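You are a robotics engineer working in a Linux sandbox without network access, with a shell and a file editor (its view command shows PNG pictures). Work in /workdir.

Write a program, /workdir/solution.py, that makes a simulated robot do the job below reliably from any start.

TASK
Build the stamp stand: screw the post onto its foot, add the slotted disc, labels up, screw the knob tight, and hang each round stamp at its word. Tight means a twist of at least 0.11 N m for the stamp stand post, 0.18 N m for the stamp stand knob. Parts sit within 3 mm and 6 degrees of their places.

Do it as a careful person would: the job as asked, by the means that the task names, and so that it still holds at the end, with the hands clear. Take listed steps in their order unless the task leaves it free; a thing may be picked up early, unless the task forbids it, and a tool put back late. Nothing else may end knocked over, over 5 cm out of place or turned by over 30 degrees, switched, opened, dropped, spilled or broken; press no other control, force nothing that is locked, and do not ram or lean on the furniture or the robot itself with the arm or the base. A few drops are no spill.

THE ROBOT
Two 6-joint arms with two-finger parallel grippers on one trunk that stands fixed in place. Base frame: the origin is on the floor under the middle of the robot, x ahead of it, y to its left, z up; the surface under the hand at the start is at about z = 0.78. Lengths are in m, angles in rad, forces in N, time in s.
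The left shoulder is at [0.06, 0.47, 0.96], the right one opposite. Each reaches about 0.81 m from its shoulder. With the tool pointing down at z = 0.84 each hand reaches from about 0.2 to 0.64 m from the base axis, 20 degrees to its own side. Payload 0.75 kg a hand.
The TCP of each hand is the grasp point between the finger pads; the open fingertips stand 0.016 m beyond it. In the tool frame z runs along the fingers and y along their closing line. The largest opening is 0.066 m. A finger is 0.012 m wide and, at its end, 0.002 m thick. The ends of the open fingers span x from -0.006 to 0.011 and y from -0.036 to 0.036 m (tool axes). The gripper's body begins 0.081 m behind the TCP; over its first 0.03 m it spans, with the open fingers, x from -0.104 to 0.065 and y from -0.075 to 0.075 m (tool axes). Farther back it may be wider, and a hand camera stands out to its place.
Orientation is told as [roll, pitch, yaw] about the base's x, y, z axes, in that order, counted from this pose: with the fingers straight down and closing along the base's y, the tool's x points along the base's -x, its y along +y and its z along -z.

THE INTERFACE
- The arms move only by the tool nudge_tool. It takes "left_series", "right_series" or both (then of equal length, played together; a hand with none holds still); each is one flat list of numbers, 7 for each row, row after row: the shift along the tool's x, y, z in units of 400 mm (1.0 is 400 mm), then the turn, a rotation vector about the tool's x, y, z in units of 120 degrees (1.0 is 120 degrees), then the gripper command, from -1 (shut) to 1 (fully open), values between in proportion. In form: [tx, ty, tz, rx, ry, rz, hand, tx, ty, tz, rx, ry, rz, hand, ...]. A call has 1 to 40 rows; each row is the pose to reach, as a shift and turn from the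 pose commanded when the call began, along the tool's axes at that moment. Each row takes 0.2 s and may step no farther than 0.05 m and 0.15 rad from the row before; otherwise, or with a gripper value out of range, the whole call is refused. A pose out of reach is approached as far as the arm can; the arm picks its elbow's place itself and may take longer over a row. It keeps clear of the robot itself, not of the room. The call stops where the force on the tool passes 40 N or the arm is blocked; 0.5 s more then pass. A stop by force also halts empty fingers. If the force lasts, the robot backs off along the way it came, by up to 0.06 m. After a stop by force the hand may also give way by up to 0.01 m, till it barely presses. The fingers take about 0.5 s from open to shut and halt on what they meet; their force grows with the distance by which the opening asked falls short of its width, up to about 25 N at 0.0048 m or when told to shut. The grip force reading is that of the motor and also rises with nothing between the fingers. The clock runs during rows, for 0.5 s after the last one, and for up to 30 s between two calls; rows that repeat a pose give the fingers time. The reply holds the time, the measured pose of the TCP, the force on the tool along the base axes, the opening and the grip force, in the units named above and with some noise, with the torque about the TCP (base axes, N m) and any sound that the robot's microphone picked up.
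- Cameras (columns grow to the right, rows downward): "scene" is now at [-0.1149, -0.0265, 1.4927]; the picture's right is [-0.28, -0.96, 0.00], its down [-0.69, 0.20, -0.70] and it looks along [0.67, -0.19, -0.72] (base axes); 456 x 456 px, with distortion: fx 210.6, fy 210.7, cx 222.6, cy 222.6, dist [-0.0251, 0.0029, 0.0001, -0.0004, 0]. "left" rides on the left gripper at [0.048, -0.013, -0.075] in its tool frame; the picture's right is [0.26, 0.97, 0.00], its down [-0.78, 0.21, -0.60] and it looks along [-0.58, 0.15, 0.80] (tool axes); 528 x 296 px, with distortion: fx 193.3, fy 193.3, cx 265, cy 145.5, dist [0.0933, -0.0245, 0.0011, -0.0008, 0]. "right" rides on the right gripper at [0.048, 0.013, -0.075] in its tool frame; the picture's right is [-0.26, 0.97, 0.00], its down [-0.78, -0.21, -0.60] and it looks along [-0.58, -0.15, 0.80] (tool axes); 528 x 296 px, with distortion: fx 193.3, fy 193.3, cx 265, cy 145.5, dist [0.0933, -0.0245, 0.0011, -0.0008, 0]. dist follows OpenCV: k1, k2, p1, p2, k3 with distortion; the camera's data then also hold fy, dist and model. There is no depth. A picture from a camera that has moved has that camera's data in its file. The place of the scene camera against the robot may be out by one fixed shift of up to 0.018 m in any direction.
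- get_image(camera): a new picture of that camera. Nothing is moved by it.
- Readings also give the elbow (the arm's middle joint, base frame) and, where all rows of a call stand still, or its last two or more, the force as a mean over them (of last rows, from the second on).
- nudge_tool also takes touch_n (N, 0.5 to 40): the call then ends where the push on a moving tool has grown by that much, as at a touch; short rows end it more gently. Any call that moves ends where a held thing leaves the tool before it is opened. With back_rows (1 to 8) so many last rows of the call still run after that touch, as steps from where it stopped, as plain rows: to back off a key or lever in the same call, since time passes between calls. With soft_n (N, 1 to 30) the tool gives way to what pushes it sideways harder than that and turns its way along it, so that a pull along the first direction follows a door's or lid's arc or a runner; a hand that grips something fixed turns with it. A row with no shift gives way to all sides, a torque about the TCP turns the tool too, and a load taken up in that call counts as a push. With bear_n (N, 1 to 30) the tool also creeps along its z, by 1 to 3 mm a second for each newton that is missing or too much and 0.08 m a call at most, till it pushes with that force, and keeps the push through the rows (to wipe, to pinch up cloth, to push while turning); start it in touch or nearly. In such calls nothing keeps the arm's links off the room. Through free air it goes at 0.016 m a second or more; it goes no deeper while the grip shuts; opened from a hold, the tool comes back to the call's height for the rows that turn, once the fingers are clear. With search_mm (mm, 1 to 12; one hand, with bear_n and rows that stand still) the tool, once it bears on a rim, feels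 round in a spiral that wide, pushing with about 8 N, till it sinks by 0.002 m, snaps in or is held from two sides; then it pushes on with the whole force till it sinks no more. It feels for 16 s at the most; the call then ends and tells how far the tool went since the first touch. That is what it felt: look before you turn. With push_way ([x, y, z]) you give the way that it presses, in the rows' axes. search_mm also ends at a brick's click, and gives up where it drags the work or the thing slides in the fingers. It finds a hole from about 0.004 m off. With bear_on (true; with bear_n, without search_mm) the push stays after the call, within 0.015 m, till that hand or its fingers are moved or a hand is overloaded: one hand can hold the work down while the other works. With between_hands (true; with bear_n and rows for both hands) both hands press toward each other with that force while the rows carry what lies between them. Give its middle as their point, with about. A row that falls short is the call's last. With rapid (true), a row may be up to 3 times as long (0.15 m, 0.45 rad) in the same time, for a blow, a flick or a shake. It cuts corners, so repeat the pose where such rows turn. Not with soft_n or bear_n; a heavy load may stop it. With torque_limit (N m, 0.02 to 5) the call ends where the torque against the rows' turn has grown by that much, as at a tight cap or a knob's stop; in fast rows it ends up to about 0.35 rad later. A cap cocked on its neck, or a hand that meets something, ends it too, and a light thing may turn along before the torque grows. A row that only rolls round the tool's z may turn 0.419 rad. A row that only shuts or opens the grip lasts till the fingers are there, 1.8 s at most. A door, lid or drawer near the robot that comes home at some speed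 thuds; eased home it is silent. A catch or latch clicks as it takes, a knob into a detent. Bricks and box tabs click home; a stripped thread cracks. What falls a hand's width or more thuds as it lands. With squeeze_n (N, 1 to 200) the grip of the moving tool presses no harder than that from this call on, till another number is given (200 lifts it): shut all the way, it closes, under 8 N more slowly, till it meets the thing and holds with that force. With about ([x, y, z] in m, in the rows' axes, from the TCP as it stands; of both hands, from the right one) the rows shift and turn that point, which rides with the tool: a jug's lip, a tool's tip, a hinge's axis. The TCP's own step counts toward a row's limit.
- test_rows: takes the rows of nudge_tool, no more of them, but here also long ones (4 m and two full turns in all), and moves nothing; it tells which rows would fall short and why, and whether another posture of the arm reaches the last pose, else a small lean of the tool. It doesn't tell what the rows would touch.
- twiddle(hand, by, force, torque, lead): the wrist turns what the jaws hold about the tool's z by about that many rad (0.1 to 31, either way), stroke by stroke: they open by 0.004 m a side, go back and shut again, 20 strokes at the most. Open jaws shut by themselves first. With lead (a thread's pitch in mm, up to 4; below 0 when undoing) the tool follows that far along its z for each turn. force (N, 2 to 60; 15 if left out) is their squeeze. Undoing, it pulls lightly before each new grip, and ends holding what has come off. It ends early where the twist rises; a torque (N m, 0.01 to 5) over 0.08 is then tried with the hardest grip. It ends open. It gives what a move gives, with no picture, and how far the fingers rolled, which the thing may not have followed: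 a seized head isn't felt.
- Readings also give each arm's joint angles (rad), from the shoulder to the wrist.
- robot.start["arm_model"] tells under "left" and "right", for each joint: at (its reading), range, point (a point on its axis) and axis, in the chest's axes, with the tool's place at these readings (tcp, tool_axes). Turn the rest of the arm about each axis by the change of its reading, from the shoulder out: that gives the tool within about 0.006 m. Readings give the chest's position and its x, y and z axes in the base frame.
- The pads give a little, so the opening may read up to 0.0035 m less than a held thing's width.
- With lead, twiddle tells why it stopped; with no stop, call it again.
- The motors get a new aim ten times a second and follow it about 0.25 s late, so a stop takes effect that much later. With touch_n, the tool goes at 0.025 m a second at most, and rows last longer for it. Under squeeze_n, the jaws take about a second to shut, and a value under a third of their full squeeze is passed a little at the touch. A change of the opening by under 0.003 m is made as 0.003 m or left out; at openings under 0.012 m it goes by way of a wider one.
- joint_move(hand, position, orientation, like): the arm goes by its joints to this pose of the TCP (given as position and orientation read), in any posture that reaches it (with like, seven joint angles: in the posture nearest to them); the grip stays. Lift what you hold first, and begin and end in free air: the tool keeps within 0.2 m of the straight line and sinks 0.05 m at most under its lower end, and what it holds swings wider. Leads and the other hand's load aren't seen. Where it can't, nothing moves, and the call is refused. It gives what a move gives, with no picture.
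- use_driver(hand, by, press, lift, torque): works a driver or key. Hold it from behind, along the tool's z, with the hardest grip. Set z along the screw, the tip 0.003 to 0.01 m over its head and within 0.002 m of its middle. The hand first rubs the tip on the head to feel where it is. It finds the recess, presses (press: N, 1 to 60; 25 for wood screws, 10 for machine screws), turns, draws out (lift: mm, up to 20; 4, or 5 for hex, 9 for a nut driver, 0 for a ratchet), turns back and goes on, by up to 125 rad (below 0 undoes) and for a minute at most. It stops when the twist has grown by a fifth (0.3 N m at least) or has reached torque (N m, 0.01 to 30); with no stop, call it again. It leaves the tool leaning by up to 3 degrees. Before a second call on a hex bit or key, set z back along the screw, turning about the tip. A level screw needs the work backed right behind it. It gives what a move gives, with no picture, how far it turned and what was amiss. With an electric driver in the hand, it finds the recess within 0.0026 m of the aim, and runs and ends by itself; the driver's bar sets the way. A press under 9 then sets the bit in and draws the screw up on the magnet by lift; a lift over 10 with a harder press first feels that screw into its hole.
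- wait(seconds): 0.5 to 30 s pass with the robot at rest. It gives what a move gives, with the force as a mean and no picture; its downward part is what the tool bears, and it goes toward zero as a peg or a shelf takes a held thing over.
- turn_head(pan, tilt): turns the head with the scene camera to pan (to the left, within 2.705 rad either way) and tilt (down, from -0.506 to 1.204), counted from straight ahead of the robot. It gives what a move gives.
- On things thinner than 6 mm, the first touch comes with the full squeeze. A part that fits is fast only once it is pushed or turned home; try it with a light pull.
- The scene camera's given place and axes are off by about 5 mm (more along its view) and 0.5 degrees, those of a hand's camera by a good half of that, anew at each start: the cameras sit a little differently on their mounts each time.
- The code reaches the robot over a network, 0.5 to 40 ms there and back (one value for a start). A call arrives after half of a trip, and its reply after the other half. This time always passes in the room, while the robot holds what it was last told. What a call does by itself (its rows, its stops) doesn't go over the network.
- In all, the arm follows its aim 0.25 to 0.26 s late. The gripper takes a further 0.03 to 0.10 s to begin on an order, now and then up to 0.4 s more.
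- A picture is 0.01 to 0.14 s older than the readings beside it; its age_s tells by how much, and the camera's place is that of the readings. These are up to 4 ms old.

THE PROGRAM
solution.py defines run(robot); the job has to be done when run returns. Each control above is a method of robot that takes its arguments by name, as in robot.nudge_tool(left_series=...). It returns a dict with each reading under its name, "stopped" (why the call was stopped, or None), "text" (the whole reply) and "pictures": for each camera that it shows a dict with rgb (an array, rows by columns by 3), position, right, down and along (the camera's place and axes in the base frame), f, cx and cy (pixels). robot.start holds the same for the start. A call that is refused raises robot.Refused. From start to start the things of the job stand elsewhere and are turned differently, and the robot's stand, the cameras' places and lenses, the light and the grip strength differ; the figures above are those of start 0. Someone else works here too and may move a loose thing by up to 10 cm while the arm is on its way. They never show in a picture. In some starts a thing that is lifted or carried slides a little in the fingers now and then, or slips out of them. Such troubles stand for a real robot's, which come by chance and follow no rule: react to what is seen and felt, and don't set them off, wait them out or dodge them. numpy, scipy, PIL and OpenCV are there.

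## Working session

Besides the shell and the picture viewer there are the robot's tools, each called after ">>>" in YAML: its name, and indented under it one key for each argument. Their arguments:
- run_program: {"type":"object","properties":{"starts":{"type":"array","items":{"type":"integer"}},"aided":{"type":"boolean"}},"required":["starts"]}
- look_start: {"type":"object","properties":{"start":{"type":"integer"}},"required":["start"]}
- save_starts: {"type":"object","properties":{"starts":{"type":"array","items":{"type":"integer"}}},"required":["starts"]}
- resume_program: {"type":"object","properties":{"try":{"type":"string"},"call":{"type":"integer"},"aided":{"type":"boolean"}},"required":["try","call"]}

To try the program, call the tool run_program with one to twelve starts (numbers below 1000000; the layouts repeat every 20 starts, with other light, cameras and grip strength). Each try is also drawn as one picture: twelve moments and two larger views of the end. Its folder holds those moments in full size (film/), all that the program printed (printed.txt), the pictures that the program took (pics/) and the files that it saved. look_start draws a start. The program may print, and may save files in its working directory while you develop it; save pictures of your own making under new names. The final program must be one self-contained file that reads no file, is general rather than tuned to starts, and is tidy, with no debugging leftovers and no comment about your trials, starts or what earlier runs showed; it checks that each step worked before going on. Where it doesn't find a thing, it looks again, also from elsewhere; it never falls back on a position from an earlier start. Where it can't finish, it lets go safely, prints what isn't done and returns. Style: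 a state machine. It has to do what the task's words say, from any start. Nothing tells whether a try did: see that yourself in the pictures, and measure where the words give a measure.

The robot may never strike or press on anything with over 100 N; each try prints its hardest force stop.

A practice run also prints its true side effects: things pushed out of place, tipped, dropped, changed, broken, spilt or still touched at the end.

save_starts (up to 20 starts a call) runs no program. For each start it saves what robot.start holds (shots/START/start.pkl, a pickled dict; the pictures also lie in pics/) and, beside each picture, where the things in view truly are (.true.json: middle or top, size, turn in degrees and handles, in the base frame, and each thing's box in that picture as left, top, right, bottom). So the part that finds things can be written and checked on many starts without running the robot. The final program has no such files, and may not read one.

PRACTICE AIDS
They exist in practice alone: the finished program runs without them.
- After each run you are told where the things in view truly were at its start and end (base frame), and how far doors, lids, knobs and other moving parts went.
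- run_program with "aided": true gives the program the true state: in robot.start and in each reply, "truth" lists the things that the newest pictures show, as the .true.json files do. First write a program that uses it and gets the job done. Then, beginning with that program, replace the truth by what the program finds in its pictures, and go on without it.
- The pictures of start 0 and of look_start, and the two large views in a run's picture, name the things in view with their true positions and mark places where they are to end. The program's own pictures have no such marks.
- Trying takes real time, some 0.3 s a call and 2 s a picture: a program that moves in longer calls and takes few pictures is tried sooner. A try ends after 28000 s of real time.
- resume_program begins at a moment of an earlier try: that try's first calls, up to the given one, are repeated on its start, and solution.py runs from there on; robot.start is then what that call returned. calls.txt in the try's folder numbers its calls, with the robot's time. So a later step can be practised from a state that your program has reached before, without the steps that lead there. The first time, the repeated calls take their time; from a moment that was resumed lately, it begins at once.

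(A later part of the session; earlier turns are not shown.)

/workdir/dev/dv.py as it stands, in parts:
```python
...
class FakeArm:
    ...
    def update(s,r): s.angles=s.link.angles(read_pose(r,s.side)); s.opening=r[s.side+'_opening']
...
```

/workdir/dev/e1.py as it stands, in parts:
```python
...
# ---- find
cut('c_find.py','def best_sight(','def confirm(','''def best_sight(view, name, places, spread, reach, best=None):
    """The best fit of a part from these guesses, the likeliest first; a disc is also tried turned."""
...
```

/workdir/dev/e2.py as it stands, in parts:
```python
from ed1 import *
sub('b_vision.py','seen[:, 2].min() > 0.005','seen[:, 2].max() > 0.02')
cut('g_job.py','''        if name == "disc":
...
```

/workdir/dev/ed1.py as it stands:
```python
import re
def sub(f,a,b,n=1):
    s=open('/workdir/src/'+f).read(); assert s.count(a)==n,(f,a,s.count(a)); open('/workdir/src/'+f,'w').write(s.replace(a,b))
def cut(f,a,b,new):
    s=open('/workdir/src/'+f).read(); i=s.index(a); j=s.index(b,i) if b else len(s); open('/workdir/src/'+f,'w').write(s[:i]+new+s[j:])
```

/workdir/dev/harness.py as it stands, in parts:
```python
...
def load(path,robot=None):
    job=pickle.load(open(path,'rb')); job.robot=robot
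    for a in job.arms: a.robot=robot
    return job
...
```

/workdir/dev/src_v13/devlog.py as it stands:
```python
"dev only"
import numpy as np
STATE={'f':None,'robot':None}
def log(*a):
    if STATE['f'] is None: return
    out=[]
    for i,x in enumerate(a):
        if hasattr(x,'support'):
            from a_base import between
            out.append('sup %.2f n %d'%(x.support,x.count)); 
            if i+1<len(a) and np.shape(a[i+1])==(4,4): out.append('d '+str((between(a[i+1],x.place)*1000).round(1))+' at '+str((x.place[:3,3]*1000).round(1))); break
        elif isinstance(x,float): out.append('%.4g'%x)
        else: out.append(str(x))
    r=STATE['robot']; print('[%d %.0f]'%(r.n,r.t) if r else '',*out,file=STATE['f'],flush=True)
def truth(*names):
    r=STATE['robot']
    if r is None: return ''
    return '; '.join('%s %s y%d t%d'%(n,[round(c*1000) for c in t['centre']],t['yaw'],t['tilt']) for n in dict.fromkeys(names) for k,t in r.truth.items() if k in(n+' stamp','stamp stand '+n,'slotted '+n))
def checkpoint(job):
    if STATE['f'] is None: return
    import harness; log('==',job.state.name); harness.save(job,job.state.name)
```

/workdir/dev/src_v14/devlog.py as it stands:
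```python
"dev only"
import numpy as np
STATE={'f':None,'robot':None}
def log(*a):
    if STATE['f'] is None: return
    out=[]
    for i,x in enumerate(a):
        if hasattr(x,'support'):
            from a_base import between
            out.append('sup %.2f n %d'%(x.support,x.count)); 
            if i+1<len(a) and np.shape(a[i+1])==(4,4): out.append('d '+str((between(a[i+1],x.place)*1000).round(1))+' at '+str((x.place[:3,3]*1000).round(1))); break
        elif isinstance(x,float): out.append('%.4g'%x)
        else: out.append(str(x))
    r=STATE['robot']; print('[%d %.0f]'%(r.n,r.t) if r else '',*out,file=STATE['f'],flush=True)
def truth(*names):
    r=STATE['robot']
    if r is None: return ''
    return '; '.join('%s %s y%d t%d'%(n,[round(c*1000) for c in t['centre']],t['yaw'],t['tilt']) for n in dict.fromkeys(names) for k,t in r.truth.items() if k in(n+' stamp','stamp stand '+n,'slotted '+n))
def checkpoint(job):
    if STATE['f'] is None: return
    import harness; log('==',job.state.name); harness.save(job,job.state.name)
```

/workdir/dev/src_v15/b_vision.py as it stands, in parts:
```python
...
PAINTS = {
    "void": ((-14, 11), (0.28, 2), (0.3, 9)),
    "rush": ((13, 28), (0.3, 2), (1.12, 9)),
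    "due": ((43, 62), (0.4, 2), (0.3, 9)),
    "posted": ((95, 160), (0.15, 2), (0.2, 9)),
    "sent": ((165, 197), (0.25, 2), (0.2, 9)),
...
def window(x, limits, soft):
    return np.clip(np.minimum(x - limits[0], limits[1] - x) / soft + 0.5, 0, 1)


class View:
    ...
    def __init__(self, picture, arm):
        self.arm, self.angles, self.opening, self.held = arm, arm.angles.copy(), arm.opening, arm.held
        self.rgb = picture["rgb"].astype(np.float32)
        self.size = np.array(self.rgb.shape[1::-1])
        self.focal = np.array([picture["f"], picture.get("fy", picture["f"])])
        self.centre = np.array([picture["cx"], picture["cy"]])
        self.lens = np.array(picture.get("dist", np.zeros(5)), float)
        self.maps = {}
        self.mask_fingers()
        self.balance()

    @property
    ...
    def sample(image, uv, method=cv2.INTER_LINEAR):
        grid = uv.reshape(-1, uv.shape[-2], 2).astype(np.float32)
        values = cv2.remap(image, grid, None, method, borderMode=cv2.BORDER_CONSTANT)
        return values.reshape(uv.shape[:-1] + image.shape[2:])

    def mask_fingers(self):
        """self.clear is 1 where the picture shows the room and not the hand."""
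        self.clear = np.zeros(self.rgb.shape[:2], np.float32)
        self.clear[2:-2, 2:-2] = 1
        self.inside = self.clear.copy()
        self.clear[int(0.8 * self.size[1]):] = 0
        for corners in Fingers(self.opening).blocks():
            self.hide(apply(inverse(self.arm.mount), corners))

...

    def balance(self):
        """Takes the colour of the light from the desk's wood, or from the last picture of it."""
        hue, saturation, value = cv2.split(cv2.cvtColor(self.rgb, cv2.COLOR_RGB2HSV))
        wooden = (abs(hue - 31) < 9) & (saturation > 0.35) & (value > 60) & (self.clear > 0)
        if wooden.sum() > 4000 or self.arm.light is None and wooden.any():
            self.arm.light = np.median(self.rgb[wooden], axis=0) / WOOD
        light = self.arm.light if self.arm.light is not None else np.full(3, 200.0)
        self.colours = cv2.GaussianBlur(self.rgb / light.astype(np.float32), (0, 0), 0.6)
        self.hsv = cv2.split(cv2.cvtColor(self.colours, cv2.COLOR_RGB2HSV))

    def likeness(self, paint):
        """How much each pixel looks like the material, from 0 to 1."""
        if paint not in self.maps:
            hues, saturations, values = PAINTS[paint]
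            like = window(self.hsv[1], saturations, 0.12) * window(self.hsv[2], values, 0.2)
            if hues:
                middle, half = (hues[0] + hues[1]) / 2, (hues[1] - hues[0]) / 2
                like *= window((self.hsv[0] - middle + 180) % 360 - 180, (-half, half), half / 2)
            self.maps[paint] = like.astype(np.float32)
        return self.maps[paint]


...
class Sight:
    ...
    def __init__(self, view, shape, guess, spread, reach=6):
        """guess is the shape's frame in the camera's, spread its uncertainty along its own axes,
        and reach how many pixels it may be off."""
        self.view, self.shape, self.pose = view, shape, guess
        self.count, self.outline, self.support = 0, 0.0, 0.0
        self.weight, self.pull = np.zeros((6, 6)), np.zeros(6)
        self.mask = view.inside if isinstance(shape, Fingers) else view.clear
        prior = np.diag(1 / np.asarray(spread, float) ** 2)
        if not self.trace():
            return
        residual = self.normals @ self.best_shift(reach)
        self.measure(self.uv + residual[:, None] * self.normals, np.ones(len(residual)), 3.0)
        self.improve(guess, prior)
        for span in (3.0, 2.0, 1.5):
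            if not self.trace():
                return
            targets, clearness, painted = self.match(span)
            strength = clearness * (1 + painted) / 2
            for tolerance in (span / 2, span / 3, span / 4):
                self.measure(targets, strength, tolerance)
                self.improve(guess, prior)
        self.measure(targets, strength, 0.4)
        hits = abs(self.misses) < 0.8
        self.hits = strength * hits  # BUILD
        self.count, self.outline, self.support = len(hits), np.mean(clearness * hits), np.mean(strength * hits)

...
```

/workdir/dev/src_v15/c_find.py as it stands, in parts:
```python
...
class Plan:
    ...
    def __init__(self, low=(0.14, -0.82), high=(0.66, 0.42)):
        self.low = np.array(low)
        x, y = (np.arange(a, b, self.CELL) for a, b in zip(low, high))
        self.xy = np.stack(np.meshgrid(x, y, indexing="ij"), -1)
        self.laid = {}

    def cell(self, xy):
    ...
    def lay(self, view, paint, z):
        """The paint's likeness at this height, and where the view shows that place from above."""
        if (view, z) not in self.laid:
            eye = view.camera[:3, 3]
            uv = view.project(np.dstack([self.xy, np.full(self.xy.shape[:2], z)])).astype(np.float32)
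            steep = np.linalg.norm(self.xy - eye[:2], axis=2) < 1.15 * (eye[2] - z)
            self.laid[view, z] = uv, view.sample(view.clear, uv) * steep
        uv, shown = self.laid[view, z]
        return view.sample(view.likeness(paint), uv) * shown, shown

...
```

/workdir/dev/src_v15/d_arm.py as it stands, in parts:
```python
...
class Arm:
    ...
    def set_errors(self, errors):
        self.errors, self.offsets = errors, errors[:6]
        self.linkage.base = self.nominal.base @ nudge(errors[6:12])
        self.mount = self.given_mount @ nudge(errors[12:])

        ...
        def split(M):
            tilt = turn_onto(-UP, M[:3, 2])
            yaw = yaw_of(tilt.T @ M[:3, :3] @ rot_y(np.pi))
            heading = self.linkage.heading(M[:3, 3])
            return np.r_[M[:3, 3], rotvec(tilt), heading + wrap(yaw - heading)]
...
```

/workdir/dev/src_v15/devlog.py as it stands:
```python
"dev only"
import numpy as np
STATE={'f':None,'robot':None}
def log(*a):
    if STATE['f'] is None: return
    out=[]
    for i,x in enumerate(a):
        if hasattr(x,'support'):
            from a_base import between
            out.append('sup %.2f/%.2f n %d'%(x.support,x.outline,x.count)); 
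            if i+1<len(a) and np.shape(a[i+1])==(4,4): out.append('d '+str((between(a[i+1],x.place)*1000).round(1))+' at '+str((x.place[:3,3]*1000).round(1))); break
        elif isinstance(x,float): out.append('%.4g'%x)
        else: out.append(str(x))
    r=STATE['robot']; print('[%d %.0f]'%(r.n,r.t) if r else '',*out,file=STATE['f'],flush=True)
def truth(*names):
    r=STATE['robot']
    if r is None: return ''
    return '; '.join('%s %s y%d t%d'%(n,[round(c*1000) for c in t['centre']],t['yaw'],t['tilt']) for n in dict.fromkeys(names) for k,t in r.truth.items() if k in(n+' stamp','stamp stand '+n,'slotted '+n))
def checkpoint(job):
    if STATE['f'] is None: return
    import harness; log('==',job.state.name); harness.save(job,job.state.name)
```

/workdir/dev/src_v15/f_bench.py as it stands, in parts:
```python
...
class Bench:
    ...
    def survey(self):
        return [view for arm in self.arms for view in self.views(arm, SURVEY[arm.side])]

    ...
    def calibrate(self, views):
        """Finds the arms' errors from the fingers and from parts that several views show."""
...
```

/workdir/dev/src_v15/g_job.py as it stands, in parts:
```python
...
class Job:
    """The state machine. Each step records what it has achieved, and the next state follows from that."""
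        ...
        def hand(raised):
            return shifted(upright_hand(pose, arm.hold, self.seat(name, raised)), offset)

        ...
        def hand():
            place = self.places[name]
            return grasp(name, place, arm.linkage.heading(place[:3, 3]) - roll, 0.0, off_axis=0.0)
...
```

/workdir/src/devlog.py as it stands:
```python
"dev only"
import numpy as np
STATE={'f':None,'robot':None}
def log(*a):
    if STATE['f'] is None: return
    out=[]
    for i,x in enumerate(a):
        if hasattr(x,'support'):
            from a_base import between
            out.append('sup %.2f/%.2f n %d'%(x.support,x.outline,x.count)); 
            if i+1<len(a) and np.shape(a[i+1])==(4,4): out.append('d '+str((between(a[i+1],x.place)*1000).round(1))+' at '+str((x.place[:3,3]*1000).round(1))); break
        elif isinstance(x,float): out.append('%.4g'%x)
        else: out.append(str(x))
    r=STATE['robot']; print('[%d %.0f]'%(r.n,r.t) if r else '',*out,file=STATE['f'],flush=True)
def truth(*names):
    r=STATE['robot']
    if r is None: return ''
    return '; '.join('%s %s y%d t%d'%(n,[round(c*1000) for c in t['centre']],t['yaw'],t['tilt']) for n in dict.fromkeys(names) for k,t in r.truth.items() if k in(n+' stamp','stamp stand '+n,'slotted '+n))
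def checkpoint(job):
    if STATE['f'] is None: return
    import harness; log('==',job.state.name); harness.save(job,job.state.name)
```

```bash
cd /workdir; cat src/g_job.py
```

```text
from f_bench import *  # BUILD
# ---------------------------------------------------------------- the job

# What a part sits on, and three heights: of its seat over that part's base, of the stud's tip over
# the seat, and of the place over the seat where the part rests before it is screwed down.
Seat = collections.namedtuple("Seat", "base height stud rest")
SEATS = {"post": Seat("foot", 0.0225, 0.0118, 0.0048), "disc": Seat("post", 0.084, 0.032, 0.0),
         "knob": Seat("disc", 0.02, 0.012, 0.007)}
TIGHT = {"post": (0.11, 0.18), "knob": (0.18, 0.25)}  # the twist asked, and the twist aimed at (N m)
ROLL_LIMIT = 2.7                  # of the wrist, either way
NECK_AT, HEAD_AT = 0.0675, 0.051  # a hung stamp's distance from the post, and its head's underside
ENTRY, LIFTED = 0.0355, 0.022     # a stamp goes into its slot from this far out, and this much raised
STAND_REACH = 0.135               # stamps that stand nearer to the post can be in the way
EASY = 2.5                        # the cost of a grasp that is not worth improving
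PATIENCE = 6                      # failures after which a part is given up


class State(enum.Enum):
    SURVEY = enum.auto()
    PLACE_POST = enum.auto()
    SCREW_POST = enum.auto()
    PLACE_DISC = enum.auto()
    PLACE_KNOB = enum.auto()
    SCREW_KNOB = enum.auto()
    READ_LABELS = enum.auto()
    HANG_STAMP = enum.auto()
    CHECK = enum.auto()
    RECOVER = enum.auto()
    SEARCH = enum.auto()
    FINISH = enum.auto()
    END = enum.auto()


class Job:
    """The state machine. Each step records what it has achieved, and the next state follows from that."""

    def __init__(self, robot):
        self.robot = robot
        self.bench = Bench(robot)
        self.room, self.arms, self.arm = self.bench.room, self.bench.arms, self.bench.right
        self.places = self.room.places
        self.mounted, self.tight = set(), set()
        self.missing = set()  # parts to look for; the foot stands for the whole stand
        self.slots = {}       # the turn of each word's slot from the disc's x axis
        self.labels_read = self.checked = False
        self.part, self.trouble, self.failures = "foot", None, collections.Counter()
        self.state = State.SURVEY

    def run(self):
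        steps = {
            State.SURVEY: self.survey,
            State.PLACE_POST: lambda: self.place("post"),
            State.SCREW_POST: lambda: self.screw("post"),
            State.PLACE_DISC: self.place_disc,
            State.PLACE_KNOB: lambda: self.place("knob"),
            State.SCREW_KNOB: lambda: self.screw("knob"),
            State.READ_LABELS: self.read_labels,
            State.HANG_STAMP: self.hang_next,
            State.CHECK: self.check,
            State.RECOVER: self.recover,
            State.SEARCH: self.search,
            State.FINISH: self.finish,
        }
        while self.state is not State.END:
            checkpoint(self)  # BUILD
            try:
                steps[self.state]()
                self.state = self.next_state()
            except (Trouble, self.robot.Refused) as trouble:
                print(f"{self.state.name}: {trouble}")
                log("TROUBLE", trouble)  # BUILD
                self.state = self.state_after(trouble)
        self.report()

    def next_state(self):
        """The first step that is still to do."""
        if self.state is State.FINISH:
            return State.END
        for state, due in ((State.FINISH, any(map(self.given_up, ("foot", *SEATS)))),
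                           (State.SURVEY, not self.places),
                           (State.SEARCH, self.sought()),
                           (State.PLACE_POST, "post" not in self.mounted),
                           (State.SCREW_POST, "post" not in self.tight),
                           (State.PLACE_DISC, "disc" not in self.mounted),
                           (State.PLACE_KNOB, "knob" not in self.mounted),
                           (State.SCREW_KNOB, "knob" not in self.tight),
                           (State.READ_LABELS, not self.labels_read),
                           (State.HANG_STAMP, self.loose_stamps()),
                           (State.CHECK, not self.checked)):
            if due:
                return state
        return State.FINISH

    def state_after(self, trouble):
        """Notes a failure and what it puts in doubt."""
        if self.state is State.FINISH:
            return State.END
        self.trouble = trouble
        self.failures[self.part] += 1
        lost = trouble.name if isinstance(trouble, Lost) else None
        self.missing |= {lost} if lost in WORDS else {lost or self.part, "foot"}
        return State.FINISH if self.state is State.RECOVER and self.given_up(self.part) else State.RECOVER

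    def given_up(self, name):
        return self.failures[name] >= PATIENCE

    def sought(self):
        return [name for name in ("foot", *SEATS, *WORDS) if name in self.missing and not self.given_up(name)]

    def loose_stamps(self):
        return [word for word in WORDS if word not in self.mounted and not self.given_up(word)]

    def report(self):
        undone = [f"{called(name)} is not in its place" for name in (*SEATS, *WORDS) if name not in self.mounted]
        undone += [f"the {name} is not tight" for name in TIGHT if name not in self.tight]
        undone += [] if undone or self.checked else ["the last check"]
        print("Not done: " + "; ".join(undone) + "." if undone else "The stamp stand is built.")

    # ------------------------------------------------------------ where things belong

    def seat(self, name, raised=0.0):
        if name in WORDS:
            slot = self.places["disc"] @ frame(rot_z(self.slots[name]))
            return slot @ frame(None, (NECK_AT, 0, Disc.PLATE - HEAD_AT + raised))
        return shifted(self.places[SEATS[name].base], (SEATS[name].height + raised) * UP)

    def goal(self, name):
        seat = self.seat(name)
        if name in WORDS:
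            return Goal(seat, (ENTRY * seat[:3, 0] + LIFTED * UP, LIFTED * UP), ("disc",), yaw_of(seat))
        return Goal(seat, ((SEATS[name].stud + 0.015) * UP,), ("foot", "post", "disc"))

    def centre_stand(self, place):
        """Notes that the stand's axis runs through this place."""
        for name in {"foot"} | self.mounted - set(WORDS):
            self.places[name] = shifted(self.places[name], (place - self.places[name])[:3, 3] * [1, 1, 0])
        for word in self.mounted & set(WORDS):
            self.places[word] = self.seat(word)

    def locate_stand(self, view, name):
        """Corrects the place of the whole stand from one of its parts."""
        self.centre_stand(self.bench.locate(view, name))

    # ------------------------------------------------------------ getting a part into the hand

    def direct_grasp(self, name, limit=np.inf):
        return self.room.best_grasp(self.arm, name, Goal(self.places[name]), self.goal(name), limit=limit)

    def shift_aside(self, name, goals=(), keep_off=(), limit=np.inf):
        """Stands the part where the right hand can take it well; tells whether there was such a place."""
        if name in WORDS:
            keep_off = (*keep_off, (self.places["foot"][:2, 3], STAND_REACH))
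        return self.bench.shift(name, goals, keep_off, limit)

    def make_room(self, name):
        """Moves away the nearest stamp that stands close to this part, if there is one."""
        middle, radius = footprint(name, self.places[name])
        distances = {word: np.linalg.norm(self.places[word][:2, 3] - middle)
                     for word in self.loose_stamps() if word != name}
        return any(self.shift_aside(word, keep_off=[(middle, radius + 0.12)])
                   for word in sorted(distances, key=distances.get) if distances[word] < radius + 0.12)

    def take(self, name):
        """Gets the part into the right hand; returns the hand's pose for putting it in its place."""
        self.part = name
        if self.arm.held == name:
            cost, pose = self.room.best_yaw(self.arm, name, self.goal(name), self.arm.lean)
            if cost < np.inf:
                return pose
        if self.arm.held:
            self.bench.put_back(self.arm)
        for _ in range(5):
            cost, poses = self.direct_grasp(name)
            log("take", name, cost, poses and 180 - np.degrees(tilt_of(poses[0])))  # BUILD
            if cost > EASY and self.shift_aside(name, [self.goal(name)], limit=cost - 1.5):
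                cost, poses = self.direct_grasp(name)
            if poses:
                self.bench.pick(self.arm, name, poses[0])
                return poses[1]
            if not self.make_room(name):
                break
        raise Trouble(f"there is no way to take {called(name)}")

    # ------------------------------------------------------------ building the stand

    def survey(self):
        self.bench.calibrate(self.bench.survey())
        if "foot" not in self.places or len(self.places) < 6:
            self.places.clear()
            raise Trouble("too few of the parts show")
        self.missing = set(SHAPES) - set(self.places)

    def in_the_way(self, word):
        """Whether the stamp would be hard to take with the disc above it."""
        if self.distance(word) > STAND_REACH:
            return False
        room = copy.deepcopy(self.room)
        room.places["disc"] = self.seat("disc")
        return not room.best_grasp(self.arm, word, Goal(self.places[word]), limit=1.6)[1]

    def place_disc(self):
        self.part = "disc"
        for word in filter(self.in_the_way, self.loose_stamps()):
            self.shift_aside(word)
        self.place("disc")

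    def place(self, name):
        """Slides a part onto its stud, trying round about the first aim where it does not go on."""
        arm, (base, _, stud, rest) = self.arm, SEATS[name]
        pose = self.take(name)

        def hand(raised):
            return shifted(upright_hand(pose, arm.hold, self.seat(name, raised)), offset)

        def press_to(raised):
            """Lowers the part toward this height over its seat; returns how far it stays short."""
            arm.move(hand(raised), speed=SLOW / 2, free=False)
            log("short", (arm.pose - hand(raised))[:3, 3] * 1000, arm.reply["right_ft_force"], truth(name, base))  # BUILD
            return (arm.pose - hand(raised))[2, 3]

        def goes_on():
            """Whether the part passes the stud's tip and comes to rest where it should, by feel and by sight."""
            if press_to(stud - 0.005) > 0.0022 or not 0.0015 < press_to(rest - 0.0045) < 0.0068:
                return False
            self.bench.look_at_held(arm)
            miss = between(self.seat(name, rest), arm.pose @ arm.hold)
            log("rests", miss * 1000)  # BUILD
            return np.linalg.norm(miss[:3]) < 0.004 and tilt_of(arm.pose @ arm.hold) < 0.08
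        for offset in (0 * UP, *(0.0012 * spokes(np.array([0, 2, 4]) * np.pi / 3 + self.failures[name])[0])):
            self.bench.travel(arm, hand(stud + 0.01))
            view = self.bench.look_at_held(arm)
            if name != "disc":
                self.locate_stand(view, base)
            arm.glide(hand(stud + 0.01), hand(stud + 0.002), 0.0007)
            log("over", name, truth(name, base))  # BUILD
            if goes_on():
                break
        else:
            raise Trouble(f"the {name} does not go onto the stud")
        arm.send([shifted(arm.command, 0.0035 * UP)])
        self.bench.let_go(arm, self.seat(name, rest))
        found = self.bench.locate(arm.look(), name)
        log("placed", truth(name, base))  # BUILD
        if apart(found, self.seat(name)) > 0.005 or (found - self.seat(name, rest))[2, 3] > 0.0035:
            raise Lost(name)
        self.mounted.add(name)
        self.tight.discard(name)

    def grip_to_turn(self, name, roll):
        """Grips the part on the tool's axis, the wrist rolled this far, and bears down on the stand."""
        arm = self.arm

        def hand():
            place = self.places[name]
            return grasp(name, place, arm.linkage.heading(place[:3, 3]) - roll, 0.0, off_axis=0.0)
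        if not arm.bends_to(hand()) or arm.linkage.overreach(hand(), arm.FULL_REACH).any():
            raise Trouble("the stand is out of reach")
        arm.aimed_opening = gape(name)
        arm.regain_track()
        if np.linalg.norm((arm.pose - hand())[:3, 3]) < 0.01:
            arm.roll(roll - arm.angles[5])
        else:
            self.bench.travel(arm, backed_off(hand()))
            self.locate_stand(arm.look(), name)
        arm.move(hand(), speed=SLOW)
        self.locate_stand(arm.look(), name)
        arm.settle(hand(), 0.001)
        self.bench.close_on(arm, name)
        arm.send([shifted(arm.command, -0.004 * UP)])

    def gap(self, name):
        return (self.places[name] - self.seat(name))[2, 3]

    def run_down(self, name):
        """One long stroke, slower near the seat; tells whether the twist rose."""
        step = 0.41 if self.gap(name) > 0.002 else 0.2
        stopped = self.arm.roll(ROLL_LIMIT - self.arm.angles[5], step, torque_limit=0.1)
        log("stroke", step, bool(stopped), self.arm.angles[5], self.arm.twist(), self.arm.reply["right_ft_force"], truth(name, "foot", "disc"))  # BUILD
        return bool(stopped)

    def tighten(self, name):
        """Turns on in short steps till the twist is ample, or enough and no longer rising; returns the twists."""
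        (asked, aim), twists = TIGHT[name], []
        while len(twists) < 4 or len(twists) < 16 and max(twists[-4:]) > 0.07:
            self.arm.roll(0.12)
            twists.append(self.arm.twist(3))
            log("tighten", twists[-1], truth(name, "foot", "disc"))  # BUILD
            if sum(twists[-2:]) > 2 * aim or len(twists) >= 8 and np.mean(twists[-5:]) > asked + 0.02:
                self.tight.add(name)
                break
        return twists

    def screw(self, name):
        """Runs the part down in long strokes, then tightens it."""
        arm, self.part, seated = self.arm, name, False
        for _ in range(14):
            self.grip_to_turn(name, -1.5 if seated else -ROLL_LIMIT)
            seated = self.tighten(name)[-1] > 0.07 if seated else self.run_down(name)
            arm.send([shifted(arm.command, 0.003 * UP)])
            arm.set_opening(gape(name))
            if name in self.tight:
                break
        else:
            raise Trouble(f"the {name} does not come tight")
        arm.back_off(HOVER)
        view = arm.look()
        self.locate_stand(view, name)
        self.locate_stand(view, SEATS[name].base)
        log("gap", self.gap(name) * 1000, truth(name, "foot", "disc"))  # BUILD
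        if self.gap(name) > 0.003:
            self.tight.remove(name)
            raise Trouble(f"the {name} is not down on its seat")

    # ------------------------------------------------------------ hanging the stamps

    def views_of_disc(self):
        self.part = "disc"
        return self.bench.views_round(self.places["disc"][:3, 3], 0.0, 0.2)

    def read_labels(self):
        """Matches the labels to the stamps by their colours."""
        sights = []
        for view in self.views_of_disc():
            self.locate_stand(view, "disc")
            sights.append(sight_of(view, "disc", self.places["disc"], CLOSE_UP, 0.002))
        likeness = label_colours(sights)
        labels, words = linear_sum_assignment(-likeness)
        log("labels", [WORDS[k] for k in words], likeness[labels, words])  # BUILD
        if np.sort(likeness[labels, words])[1] < 0.15:
            raise Trouble("the labels are not clear")
        self.slots = {WORDS[word]: label * np.pi / 5 for label, word in zip(labels, words)}
        self.centre_stand(self.places["disc"])
        self.labels_read = True

    def hang_next(self):
        """Hangs a stamp: first those close to the stand, then those that are easy to take."""
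        self.checked = False
        words = sorted(self.loose_stamps(), key=lambda word: (self.failures[word], self.distance(word)))
        begun = (word for word in words if word == self.arm.held or hangs(word, self.places[word]))
        easy = (word for word in words if self.distance(word) < STAND_REACH and not self.failures[word]
                or self.direct_grasp(word, EASY)[1])
        self.part = word = next(itertools.chain(begun, easy, words))
        if word == self.arm.held or not hangs(word, self.places[word]):
            self.thread_in(word)
        else:
            self.grip_hanging(word)
        for attempt in range(3):
            if attempt:
                self.grip_hanging(word)
            if self.seat_stamp(word):
                return self.mounted.add(word)
        raise Trouble(f"the {word} stamp does not stay at the end of its slot")

    def distance(self, word):
        return apart(self.places[word], self.places["foot"]) if word in self.places else 0.0

    def hand_at_slot(self, pose, out, raised):
        """The pose, turned as the given one, that holds the stamp this far out from its seat and raised."""
        seat = self.seat(self.arm.held, raised)
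        return upright_hand(pose, self.arm.hold, shifted(seat, out * seat[:3, 0]))

    def thread_in(self, word):
        """Takes the stamp and slides its neck into its slot."""
        pose = self.take(word)
        self.bench.travel(self.arm, self.hand_at_slot(pose, ENTRY, LIFTED))
        self.locate_stand(self.bench.look_at_held(self.arm), "disc")
        entry, mouth, end = (self.hand_at_slot(pose, out, LIFTED) for out in (ENTRY, 0.0235, 0.0))
        self.arm.glide(entry, mouth, 0.001)
        self.arm.move(end, speed=SLOW / 2, free=False)
        log("in", between(self.seat(word), self.arm.pose @ self.arm.hold)[:3] * 1000, truth(word, "disc"))  # BUILD

    def grip_hanging(self, word):
        goal = Goal(self.places[word], touching=("disc",), facing=yaw_of(self.seat(word)))
        cost, poses = self.room.best_grasp(self.arm, word, goal)
        if not poses:
            raise Trouble(f"there is no way to take the hanging {word} stamp")
        self.bench.grip(self.arm, word, poses[0])

    def seat_stamp(self, word):
        """Lowers the held stamp at the end of its slot and lets go; tells whether it hangs well."""
        arm = self.arm
        arm.move(*(self.hand_at_slot(arm.pose, -0.0015, raised) for raised in (0.003, -0.001)),
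                 speed=SLOW / 2, free=False)
        self.bench.let_go(arm, self.seat(word))
        view = arm.look()
        found = self.bench.locate(view, word)
        self.locate_stand(view, "disc")
        miss = between(self.seat(word), found)[:3]
        log("hung", word, miss * 1000, truth(word, "disc"))  # BUILD
        return miss[0] < 0.0018 and np.linalg.norm(miss) < 0.0035

    def check(self):
        """Looks at the finished stand from all sides."""
        misses = collections.defaultdict(list)
        for view in self.views_of_disc():
            self.locate_stand(view, "disc")
            for name in sorted(self.mounted - {"post", "disc"}):
                sight = self.bench.sight(view, name, 0.003)
                if sight.count and sight.shown > 0.5:
                    miss = np.linalg.norm(between(self.places[name], sight.place)[:3])
                    misses[name].append(miss if sight.convincing else np.inf)
        for name, seen in misses.items():
            log("check", name, np.array(seen) * 1000)  # BUILD
            if min(seen) > 0.0025:
                self.part = name
                raise Lost(name)
        self.checked = True

    # ------------------------------------------------------------ when something has gone wrong

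    def recover(self):
        """Raises the hands, and empties them unless it is only the stand that has to be found again."""
        only_stand = isinstance(self.trouble, Lost) and self.trouble.name in ("foot", "disc")
        for arm in self.arms:
            self.withdraw(arm)
            if arm.held and (arm.held == "disc" or not only_stand):
                self.bench.put_back(arm)
                self.withdraw(arm)

    def withdraw(self, arm):
        """Takes the hand up clear of all parts, noting the loss of what it held."""
        arm.rest(1.0)
        if arm.held:
            arm.set_opening(0.0)
            if not self.bench.grips(arm, arm.held):
                self.places[arm.held] = standing(arm.pose[:2, 3])
                self.missing.add(arm.held)
                arm.held = None
        if arm.held in WORDS and "disc" in self.mounted:
            stamp = arm.pose @ arm.hold
            out = (stamp - self.places["disc"])[:3, 3] * [1, 1, 0]
            if stamp[2, 3] < self.places["disc"][2, 3] and np.linalg.norm(out) < NECK_AT + ENTRY - 0.004:
                arm.push(unit(out) * (NECK_AT + ENTRY) - out)
        if not arm.held and arm.aimed_opening == 0:
            arm.set_opening(min(arm.opening + 0.012, FULL_OPENING))
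        if self.bench.aloft(arm, arm.pose)[2, 3] > arm.pose[2, 3] + 0.002:
            arm.back_off(HOVER)
            arm.regain_track()
            arm.move(self.bench.aloft(arm, arm.pose))

    def search(self):
        """Looks for a missing part: round where it was, then farther round, then all over the desk."""
        self.part = name = self.sought()[0]
        last = self.places.get("disc" if name == "foot" and "disc" in self.mounted else name, self.places["foot"])
        views = []
        for radius in (0.0, 0.12, None):
            views += self.bench.survey() if radius is None else self.bench.views_round(last[:3, 3], radius, 0.28)
            if self.find_stand(views) if name == "foot" else self.find_part(name, views):
                return self.missing.remove(name)
        print(f"There is no sign of {called(name)}.")
        self.failures[name] = PATIENCE

    def find_stand(self, views):
        """Finds the stand by its topmost part that shows; parts that should be above that are then missing."""
        self.labels_read = False
        heights = {"knob": self.places["knob"][2, 3] if "knob" in self.mounted else None,
                   "disc": self.seat("disc")[2, 3] if "post" in self.tight else None, "foot": DESK_Z}
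        for name, height in heights.items():
            merit, place, _ = find(name, views, Plan(), base=height) if height else (0.0, None, [])
            log("stand by", name, merit, place is not None and place[:3, 3], truth(name))  # BUILD
            if merit > CONVINCING:
                break
        else:
            return False
        if name == "foot":
            self.missing |= self.mounted - {"post"}
        elif name == "disc":
            self.places["disc"] = place
            self.mounted.add("disc")
            self.missing = self.missing - {"disc"} | self.mounted & {"knob"}
        else:
            self.missing -= {"disc", "knob"}
        self.centre_stand(place)
        return True

    def find_part(self, name, views):
        """Finds a part on the stand or on the desk. A stamp on the stand is left to be seated again."""
        self.mounted.discard(name)
        if self.slots if name in WORDS else name == "post" or SEATS[name].base in self.mounted:
            way = np.array([0.012, 0, 0] if name in WORDS else [0, 0, SEATS[name].rest])
            merit, place = likeliest(*(confirm(name, views, self.seat(name) @ frame(None, way * share), CLOSE_UP)
                                       for share in (0, 0.5, 1)))
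            log("on stand", name, merit, truth(name))  # BUILD
            if merit > CONVINCING + 0.1:
                self.places[name] = standing(place[:2, 3], place[2, 3], yaw_of(place))
                self.mounted |= {name} - set(WORDS)
                return True
        place = self.bench.find_on_desk(name, views)
        if place is not None:
            self.places[name] = place
        return place is not None

    def finish(self):
        for arm in self.arms:
            self.withdraw(arm)
            if arm.held:
                self.bench.put_back(arm)
        for arm in self.arms:
            self.bench.park(arm)


def run(robot):
    Job(robot).run()
```

```bash
cd /workdir; cat dev/u21.py dev/replay2.py dev/dv.py dev/build.py; ls runs/015_start41 runs/015_start40 | head -60; cat runs/015_start41/dev.txt | tail -5; cat runs/015_start41/printed.txt | tail; du -sh runs shots; df -h /workdir | tail -1
```

```text
from u16 import *
def views(run,ns):
    f=sorted(x for x in os.listdir(f'/workdir/runs/{run}') if x.startswith('state_'))[-1]; job=load(f'/workdir/runs/{run}/{f}')
    A={a.side:a for a in job.arms}; V={}
    for n,name,a,r in readlog(run)[1:]:
        if 'left_position' in r:
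            for x in A.values(): x.read(r)
        if name=='get_image' and (ns is None or n in ns): v=View(r['pictures'][a['camera']],A[a['camera']]); v.n=n; v.truth={short(t['name']):t for t in r.get('truth') or []}; V[n]=v
    return job,V
if __name__=='__main__':
    run='013_start9'; job,V=views(run,(153,165,171,311,387,322))
    T=[]
    s=Sight(V[153],SHAPES['disc'],inverse(V[153].camera)@standing((.3575,-.2148),.9249,np.radians(107+0)),IN_HAND,8)
    for y in range(0,36,4):
        s2=Sight(V[153],SHAPES['disc'],inverse(V[153].camera)@standing((.3595,-.2138),.9255,np.radians(y)),IN_HAND,8); print(y,s2.support,s2.place[:3,3],s2.place[:3,2],np.degrees(yaw_of(s2.place)))
        if s2.support>s.support: s=s2
    T.append(overlay(V[153],[s],2))
    for n,name,key in((165,'knob','knob'),(387,'rush','rush'),(322,'void','void')):
        p=at(run,n,key); T.append(overlay(V[n],[sight_of(V[n],name,frame(None,p),CLOSE_UP,.002)],2))
    tile([t[:460,130:930] for t in T],2)
"replays each state of a run with the present sources, as far as the calls agree; writes dev/re_RUN.txt"
from harness import *
import devlog,g_job
class Done(BaseException): pass
class Fake:
    class Refused(Exception): pass
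    def __init__(s,L): s.L={x[0]:x for x in L}; s.n=0; s.t=0; s.start=L[0][3]; s.truth={}
    def __getattr__(s,name):
        if name.startswith('_'): raise AttributeError(name)
        def call(**k):
            s.n+=1
            while name!='get_image' and s.n in s.L and s.L[s.n][1]!=name and s.L[s.n][1]!='get_image': s.n+=1
            if name!='get_image' and s.n in s.L and s.L[s.n][1]=='get_image': s.n-=1; return s.last
            while name=='get_image' and s.n in s.L and s.L[s.n][1]!=name and s.n<s.end: s.n+=1; s.feed()
            if s.n not in s.L or s.n>s.end: raise Done(s.n)
            r=s.L[s.n][3]; s.t=r.get('time_s',s.t)
            if name!='get_image': s.last=r
            for t in r.get('truth') or []: s.truth[t['name']]=t
            return r
        return call
    def feed(s):
        for m in(s.n-1,s.n):
            r=s.L.get(m,[0,0,0,{}])[3]
            if 'left_position' in r:
                for a in s.job.arms: a.read(r)
only=sys.argv[1].split(',')
for run in sys.argv[2:]:
    R=Fake(readlog(run)); devlog.STATE.update(f=open(f're_{run}.txt','w'),robot=R)
    F=sorted(x for x in os.listdir(f'/workdir/runs/{run}') if x.startswith('state_'))
    for f in F:
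        if only!=['all'] and f[11:-4] not in only: continue
        R.job=job=load(f'/workdir/runs/{run}/{f}',R); R.n=int(f.split('_')[1]); R.end=min([m for m in(int(x.split('_')[1]) for x in F) if m>R.n]+[10**6]); first=[1]
        def cp(j):
            if not first: raise Done()
            first.pop(); devlog.log('==',j.state.name)
        g_job.checkpoint=cp
        try: job.run()
        except Done: pass
"dev helpers"
import sys,pickle,json,glob,os; sys.path.insert(0,'/workdir/src')
from b_vision import *
np.set_printoptions(precision=2,suppress=True,linewidth=200)
class FakeArm:
    def __init__(s,start,side):
        s.side=side; s.link=Linkage([.06,.47*(1 if side=='left' else -1),.96]); s.offsets=np.zeros(6); s.light=None
        p=start['pictures'][side]; R=np.array([p['right'],p['down'],p['along']]).T; u,_,v=np.linalg.svd(R)
        s.mount=inverse(read_pose(start,side))@frame(u@v,p['position']); s.mount0=s.mount.copy(); s.update(start)
    def update(s,r): s.angles=s.link.angles(read_pose(r,s.side)); s.opening=r[s.side+'_opening']
    def pose_at(s,q): return s.link.pose(q+s.offsets)
def overlay(v,items,sc=3,box=None):
    im=cv2.resize(v.rgb.clip(0,255).astype(np.uint8)[...,::-1],None,fx=sc,fy=sc,interpolation=cv2.INTER_CUBIC)
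    for s in items:
        if not s.count: continue
        uv=v.pixels(apply(s.pose,s.points))
        for u,h in zip(uv,s.hits): cv2.circle(im,tuple(np.round(((u+.5)*sc-.5)*16).astype(int)),int(5*sc+3),(0,255,0) if h>.5 else (0,255,255) if h>0 else (0,0,255),-1,cv2.LINE_AA,4)
    if box is not None:
        x0,y0,x1,y1=[int(b*sc) for b in box]; im=cv2.copyMakeBorder(im,900,900,900,900,0)[y0+900:y1+900,x0+900:x1+900]
    return im
def tile(T,cols,name='a'):
    h=max(t.shape[0] for t in T); w=max(t.shape[1] for t in T)
    T=[cv2.copyMakeBorder(t,0,h-t.shape[0],0,w-t.shape[1],0) for t in T]
    while len(T)%cols: T.append(T[0]*0)
    cv2.imwrite(f'/workdir/v/{name}.png',np.vstack([np.hstack(T[i:i+cols]) for i in range(0,len(T),cols)]))
def oldlog(run):
    L=pickle.load(open(f'/workdir/runs/{run}/log.pkl','rb')); st=L[0][2]; arms={h:FakeArm(st,h) for h in('left','right')}; out=[]
    for i,(n,a,r,c) in enumerate(L):
        if 'left_position' in r:
            for h in arms: arms[h].update(r)
        for cam,p in r.get('pictures',{}).items():
            if cam in arms: v=View(p,arms[cam]); v.i=i; v.truth=r.get('truth'); out.append(v)
    return arms,out
import re,glob,sys
parts=[]
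for f in sorted(glob.glob('/workdir/src/[a-g]_*.py')):
    parts.append(''.join(l for l in open(f) if not l.rstrip().endswith('# BUILD')).strip('\n'))
s='\n\n\n'.join(parts)+'\n'
s=re.sub(r'\n{4,}','\n\n\n',s); s=s.replace('linear_sum_assignment\n\n\nDESK_Z','linear_sum_assignment\n\nDESK_Z')
open(sys.argv[1] if len(sys.argv)>1 else '/workdir/dev/built.py','w').write(s); compile(s,'built','exec'); print(s.count('\n'),'lines; longest',max(map(len,s.split('\n'))))
runs/015_start40:
calls.txt
dev.txt
film
film.png
log.pkl
pics
printed.txt
solution.py
state_0000_SURVEY.pkl
state_0046_SEARCH.pkl
state_0153_PLACE_POST.pkl
state_0174_SCREW_POST.pkl
state_0243_PLACE_DISC.pkl
state_0247_RECOVER.pkl
state_0251_SEARCH.pkl
state_0259_SEARCH.pkl
state_0268_PLACE_DISC.pkl
state_0292_PLACE_KNOB.pkl
state_0342_SCREW_KNOB.pkl
state_0436_READ_LABELS.pkl
state_0444_HANG_STAMP.pkl
state_0461_HANG_STAMP.pkl
state_0476_HANG_STAMP.pkl
state_0492_HANG_STAMP.pkl
state_0511_HANG_STAMP.pkl
state_0527_HANG_STAMP.pkl
state_0545_HANG_STAMP.pkl
state_0562_HANG_STAMP.pkl
state_0582_HANG_STAMP.pkl
state_0598_CHECK.pkl
state_0606_FINISH.pkl

runs/015_start41:
dev.txt
log.pkl
pics
printed.txt
solution.py
state_0000_SURVEY.pkl
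[46 72] find sent 0.66 4
[46 72] find copy 0.85 5
[46 72] find audit 0.73 5
[46 72] find draft 0.68 4
[46 72] find disc 0.85 4
1.7G	runs
45M	shots
/dev/vda        252G  6.5G   75G   8% /
```

```bash
cd /workdir/dev; cat u16.py | head -30; cat > m1.py <<'E'
"memory and time of the survey's calibration"
from harness import *
import devlog,g_job,resource,time
class Done(BaseException): pass
class Fake:
    class Refused(Exception): pass
    def __init__(s,run):
        s.f=open(f'/workdir/runs/{run}/log.pkl','rb'); s.start=pickle.load(s.f)[3]; s.n=0; s.t=0; s.truth={}
    def __getattr__(s,name):
        def call(**k):
            n,nm,a,r=pickle.load(s.f); assert nm==name,(nm,name); s.n=n
            for t in r.get('truth') or []: s.truth[t['name']]=t
            return r
        return call
rss=lambda:resource.getrusage(resource.RUSAGE_SELF).ru_maxrss/1024
R=Fake(sys.argv[1]); devlog.STATE.update(f=sys.stdout,robot=R); print('start',rss())
job=g_job.Job(R); V=job.bench.survey(); print('views',len(V),rss()); t=time.time()
job.bench.calibrate(V); print('done',rss(),time.time()-t)
E
python3 m1.py 015_start40
```

```text
from u11 import *
from g_job import *
def replay(run,tag='surveyed'):
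    f=[x for x in sorted(os.listdir(f'/workdir/runs/{run}')) if x.endswith(tag+'.pkl')][0]; job=load(f'/workdir/runs/{run}/{f}'); n0=int(f.split('_')[1])
    A={a.side:a for a in job.arms}; V={}
    for n,name,a,r in readlog(run)[1:]:
        if 'left_position' in r:
            for x in A.values(): x.read(r)
        if name=='get_image': v=View(r['pictures'][a['camera']],A[a['camera']]); v.n=n; v.truth=r.get('truth'); V[n]=v
    return job,V
def at(run,n,key):
    import re
    for l in open(f'/workdir/runs/{run}/dev.txt'):
        if l.startswith(f'[{n} ') and key in l: return np.array([float(x) for x in re.search(r'at \[(.*)\]',l).group(1).split()])/1000
if __name__=='__main__':
  T=[]
  for run,ns in(('008_start0',(51,66,75)),('008_start1',(51,66,74)),('008_start12',(50,57))):
    job,V=replay(run)
    for n in ns:
        p=at(run,n,'post'); s=sight_of(V[n],'post',frame(None,p),CLOSE_UP,.002); c=V[n].project(p[None]+[0,0,.082])[0]
        T.append(overlay(V[n],[s],4,(int(c[0])-32,int(c[1])-85,int(c[0])+32,int(c[1])+85)))
  tile(T,8)
start 92.35546875
views 21 241.4375
[46 0] find disc 0.83 4
[46 0] find foot 0.81 7
[46 0] find void 0.72 5
[46 0] find rush 0.36 6
[46 0] find due 0.79 7
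[46 0] find posted 0.71 4
[46 0] find sent 0.77 5
[46 0] find copy 0.8 4
[46 0] find audit 0.64 5
[46 0] find draft 0.68 6
[46 0] find disc 0.84 4
[46 0] find foot 0.81 7
[46 0] find void 0.75 4
[46 0] find rush 0.35 6
[46 0] find due 0.76 6
[46 0] find posted 0.71 4
[46 0] find sent 0.76 7
[46 0] find copy 0.73 4
[46 0] find audit 0.75 5
[46 0] find draft 0.6 6
[46 0] find final 0.75 6
[46 0] find credit 0.69 4
[46 0] find post 0.84 5
[46 0] find knob 0.74 8
done 655.69921875 22.470852375030518
```

```bash
cd /workdir/dev; cat > e30.py <<'E'
from ed1 import *
sub('b_vision.py','''        self.rgb = picture["rgb"].astype(np.float32)
        self.size = np.array(self.rgb.shape[1::-1])
''','''        self.rgb = picture["rgb"]  # BUILD
        self.shape = picture["rgb"].shape[:2]
''')
sub('b_vision.py','''        self.maps = {}
        self.mask_fingers()
        self.balance()
''','''        self.paint, self.paint_map = None, None
        self.mask_fingers()
        self.balance(picture["rgb"].astype(np.float32))
''')
sub('b_vision.py','''    def mask_fingers(self):
        """self.clear is 1 where the picture shows the room and not the hand."""
        self.clear = np.zeros(self.rgb.shape[:2], np.float32)
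        self.clear[2:-2, 2:-2] = 1
        self.inside = self.clear.copy()
        self.clear[int(0.8 * self.size[1]):] = 0
''','''    def inside(self):
        return np.pad(np.ones(np.array(self.shape) - 4, np.float32), 2)

    def mask_fingers(self):
        """self.clear is 1 where the picture shows the room and not the hand."""
        self.clear = self.inside()
        self.clear[int(0.8 * self.shape[0]):] = 0
''')
sub('b_vision.py','view.inside if','view.inside() if')
sub('b_vision.py','def balance(self):','def balance(self, rgb):')
sub('b_vision.py','cv2.cvtColor(self.rgb, cv2.COLOR_RGB2HSV)','cv2.cvtColor(rgb, cv2.COLOR_RGB2HSV)')
sub('b_vision.py','np.median(self.rgb[wooden]','np.median(rgb[wooden]')
sub('b_vision.py','''cv2.GaussianBlur(self.rgb / light.astype(np.float32), (0, 0), 0.6)
        self.hsv = cv2.split(cv2.cvtColor(self.colours, cv2.COLOR_RGB2HSV))
''','''cv2.GaussianBlur(rgb / light.astype(np.float32), (0, 0), 0.6)
''')
cut('b_vision.py','        if paint not in self.maps:','\n\n# ------','''        if paint != self.paint:
            hues, saturations, values = PAINTS[paint]
            hue, saturation, value = cv2.split(cv2.cvtColor(self.colours, cv2.COLOR_RGB2HSV))
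            like = window(saturation, saturations, 0.12) * window(value, values, 0.2)
            if hues:
                middle, half = (hues[0] + hues[1]) / 2, (hues[1] - hues[0]) / 2
                like *= window((hue - middle + 180) % 360 - 180, (-half, half), half / 2)
            self.paint, self.paint_map = paint, like.astype(np.float32)
        return self.paint_map
''')
sub('c_find.py','        self.laid = {}\n','        self.height, self.laid = None, {}\n')
sub('c_find.py','''        if (view, z) not in self.laid:''','''        if z != self.height:
            self.height, self.laid = z, {}
        if view not in self.laid:''')
sub('c_find.py','self.laid[view, z] = uv, view.sample(view.clear, uv) * steep\n        uv, shown = self.laid[view, z]','self.laid[view] = uv, view.sample(view.clear, uv) * steep\n        uv, shown = self.laid[view]')
E
python3 e30.py; python3 m1.py 015_start40 | tail -4; ls ../shots | wc -l; ls ../shots | tr '\n' ' '
```

```text
[46 0] find credit 0.69 4
[46 0] find post 0.84 5
[46 0] find knob 0.74 8
done 267.2890625 22.536915063858032
20
0 1 10 11 12 13 14 15 16 17 18 19 2 3 4 5 6 7 8 9 
```

```bash
cd /workdir/dev; mkdir -p surv; cat > m2.py <<'E'
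"calibrates from each run's survey; saves surv/RUN.pkl = (errors, truth, places)"
from harness import *
import devlog,g_job,io
from g_job import *
def short(n): return n.replace(' stamp','') if n.endswith(' stamp') else n.replace('stamp stand ','').replace('slotted ','')
class Fake:
    class Refused(Exception): pass
    def __init__(s,run):
        s.f=open(f'/workdir/runs/{run}/log.pkl','rb'); s.start=pickle.load(s.f)[3]; s.n=0; s.t=0; s.truth={}
    def __getattr__(s,name):
        def call(**k):
            n,nm,a,r=pickle.load(s.f); assert nm==name,(nm,name); s.n=n
            for t in r.get('truth') or []: s.truth[t['name']]=t
            return r
        return call
def survey(run,cal=False):
    R=Fake(run); devlog.STATE.update(f=io.StringIO(),robot=R)
    job=g_job.Job(R); V=job.bench.survey(); T={short(k):t for k,t in R.truth.items()}
    p=f'surv/{run}.pkl'
    if cal or not os.path.exists(p):
        job.bench.calibrate(V); pickle.dump(([a.errors for a in job.arms],dict(job.places)),open(p,'wb'))
    else:
        E,P=pickle.load(open(p,'rb'))
        for a,e in zip(job.arms,E): a.set_errors(e)
        for k,x in P.items(): job.room.put(k,x); job.bench.area.append(x[:2,3])
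        for v in V: v.mask_fingers()
    return job,V,T
RUNS=[r for r in sorted(os.listdir('/workdir/runs')) if r[:3]>='013' and os.path.exists(f'/workdir/runs/{r}/state_0000_SURVEY.pkl')]
if __name__=='__main__':
    k,m=int(sys.argv[1]),int(sys.argv[2])
    for run in RUNS[k::m]:
        try: job,V,T=survey(run,True)
        except Exception as e: print(run,repr(e)); continue
        L=[l.split() for l in devlog.STATE['f'].getvalue().split('\n') if ' find ' in l][-14:]
        print(run,' '.join('%s %s'%(l[3],l[4]) for l in L),'| worst mm %.1f'%max(np.linalg.norm(job.places[n][:2,3]-T[n]['centre'][:2])*1000 for n in job.places),flush=True)
E
(OMP_NUM_THREADS=1 python3 m2.py 0 2 > m2a.txt 2>&1 &) ; OMP_NUM_THREADS=1 python3 m2.py 1 2 > m2b.txt 2>&1; sleep 15; cat m2a.txt m2b.txt
```

```text
013_start14 disc 0.84 foot 0.83 void 0.79 rush 0.69 due 0.79 posted 0.77 sent 0.78 copy 0.79 audit 0.81 draft 0.65 final 0.82 credit 0.7 post 0.73 knob 0.74 | worst mm 6.1
014_start14 disc 0.71 foot 0.83 void 0.78 rush 0.67 due 0.78 posted 0.78 sent 0.79 copy 0.79 audit 0.8 draft 0.68 final 0.8 credit 0.76 post 0.75 knob 0.74 | worst mm 5.8
014_start22 disc 0.87 foot 0.82 void 0.79 rush 0.64 due 0.72 posted 0.76 sent 0.74 copy 0.78 audit 0.75 draft 0.7 final 0.8 credit 0.71 post 0.66 knob 0.8 | worst mm 5.6
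014_start31 disc 0.85 foot 0.76 void 0.85 rush 0.68 due 0.72 posted 0.73 sent 0.74 copy 0.76 audit 0.74 draft 0.65 final 0.71 credit 0.73 post 0.82 knob 0.85 | worst mm 4.9
015_start14 disc 0.85 foot 0.84 void 0.77 rush 0.66 due 0.8 posted 0.78 sent 0.79 copy 0.78 audit 0.8 draft 0.7 final 0.8 credit 0.72 post 0.73 knob 0.75 | worst mm 5.8
015_start41 disc 0.85 foot 0.84 void 0.79 rush 0.68 due 0.77 posted 0.79 sent 0.69 copy 0.79 audit 0.78 draft 0.69 final 0.7 credit 0.74 post 0.78 knob 0.83 | worst mm 3.7
015_start44 EOFError('Ran out of input')
015_start48 disc 0.86 foot 0.85 void 0.77 rush 0.48 due 0.75 posted 0.77 sent 0.71 copy 0.72 audit 0.77 draft 0.53 final 0.76 credit 0.66 post 0.6 knob 0.79 | worst mm 10.2
015_start52 disc 0.88 foot 0.85 void 0.83 rush 0.58 due 0.74 posted 0.78 sent 0.69 copy 0.78 audit 0.78 draft 0.65 final 0.72 credit 0.73 post 0.81 knob 0.76 | worst mm 4.7
015_start56 disc 0.78 foot 0.8 void 0.82 rush 0.69 due 0.71 posted 0.75 sent 0.75 copy 0.78 audit 0.78 draft 0.62 final 0.77 credit 0.76 post 0.74 knob 0.78 | worst mm 8.1
013_start9 disc 0.85 foot 0.86 void 0.75 rush 0.55 due 0.71 posted 0.74 sent 0.7 copy 0.7 audit 0.72 draft 0.61 final 0.72 credit 0.7 post 0.72 knob 0.79 | worst mm 8.3
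014_start15 disc 0.71 foot 0.85 void 0.77 rush 0.53 due 0.68 posted 0.75 sent 0.74 copy 0.63 audit 0.75 draft 0.6 final 0.72 credit 0.8 post 0.78 knob 0.78 | worst mm 3.3
014_start25 disc 0.8 foot 0.8 void 0.68 rush 0.46 due 0.7 posted 0.65 sent 0.7 copy 0.66 audit 0.78 draft 0.57 final 0.69 credit 0.73 post 0.67 knob 0.73 | worst mm 5.4
014_start6 disc 0.75 foot 0.84 void 0.81 rush 0.65 due 0.78 posted 0.77 sent 0.75 copy 0.78 audit 0.76 draft 0.69 final 0.72 credit 0.71 post 0.78 knob 0.79 | worst mm 3.3
015_start40 disc 0.84 foot 0.81 void 0.75 rush 0.35 due 0.76 posted 0.71 sent 0.76 copy 0.73 audit 0.75 draft 0.6 final 0.75 credit 0.69 post 0.84 knob 0.74 | worst mm 10.7
015_start43 disc 0.88 foot 0.82 void 0.81 rush 0.58 due 0.76 posted 0.75 sent 0.76 copy 0.72 audit 0.72 draft 0.71 final 0.75 credit 0.7 post 0.79 knob 0.75 | worst mm 3.6
015_start47 disc 0.77 foot 0.78 void 0.77 rush 0.5 due 0.61 posted 0.74 sent 0.75 copy 0.71 audit 0.7 draft 0.65 final 0.75 credit 0.72 post 0.72 knob 0.82 | worst mm 5.3
015_start50 disc 0.87 foot 0.88 void 0.75 rush 0.61 due 0.67 posted 0.78 sent 0.77 copy 0.71 audit 0.78 draft 0.73 final 0.76 credit 0.67 post 0.68 knob 0.81 | worst mm 2.7
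015_start53 EOFError('Ran out of input')
015_start57 disc 0.86 foot 0.84 void 0.81 rush 0.59 due 0.8 posted 0.73 sent 0.69 copy 0.64 audit 0.79 draft 0.56 final 0.7 credit 0.75 post 0.71 knob 0.82 | worst mm 8.0
```

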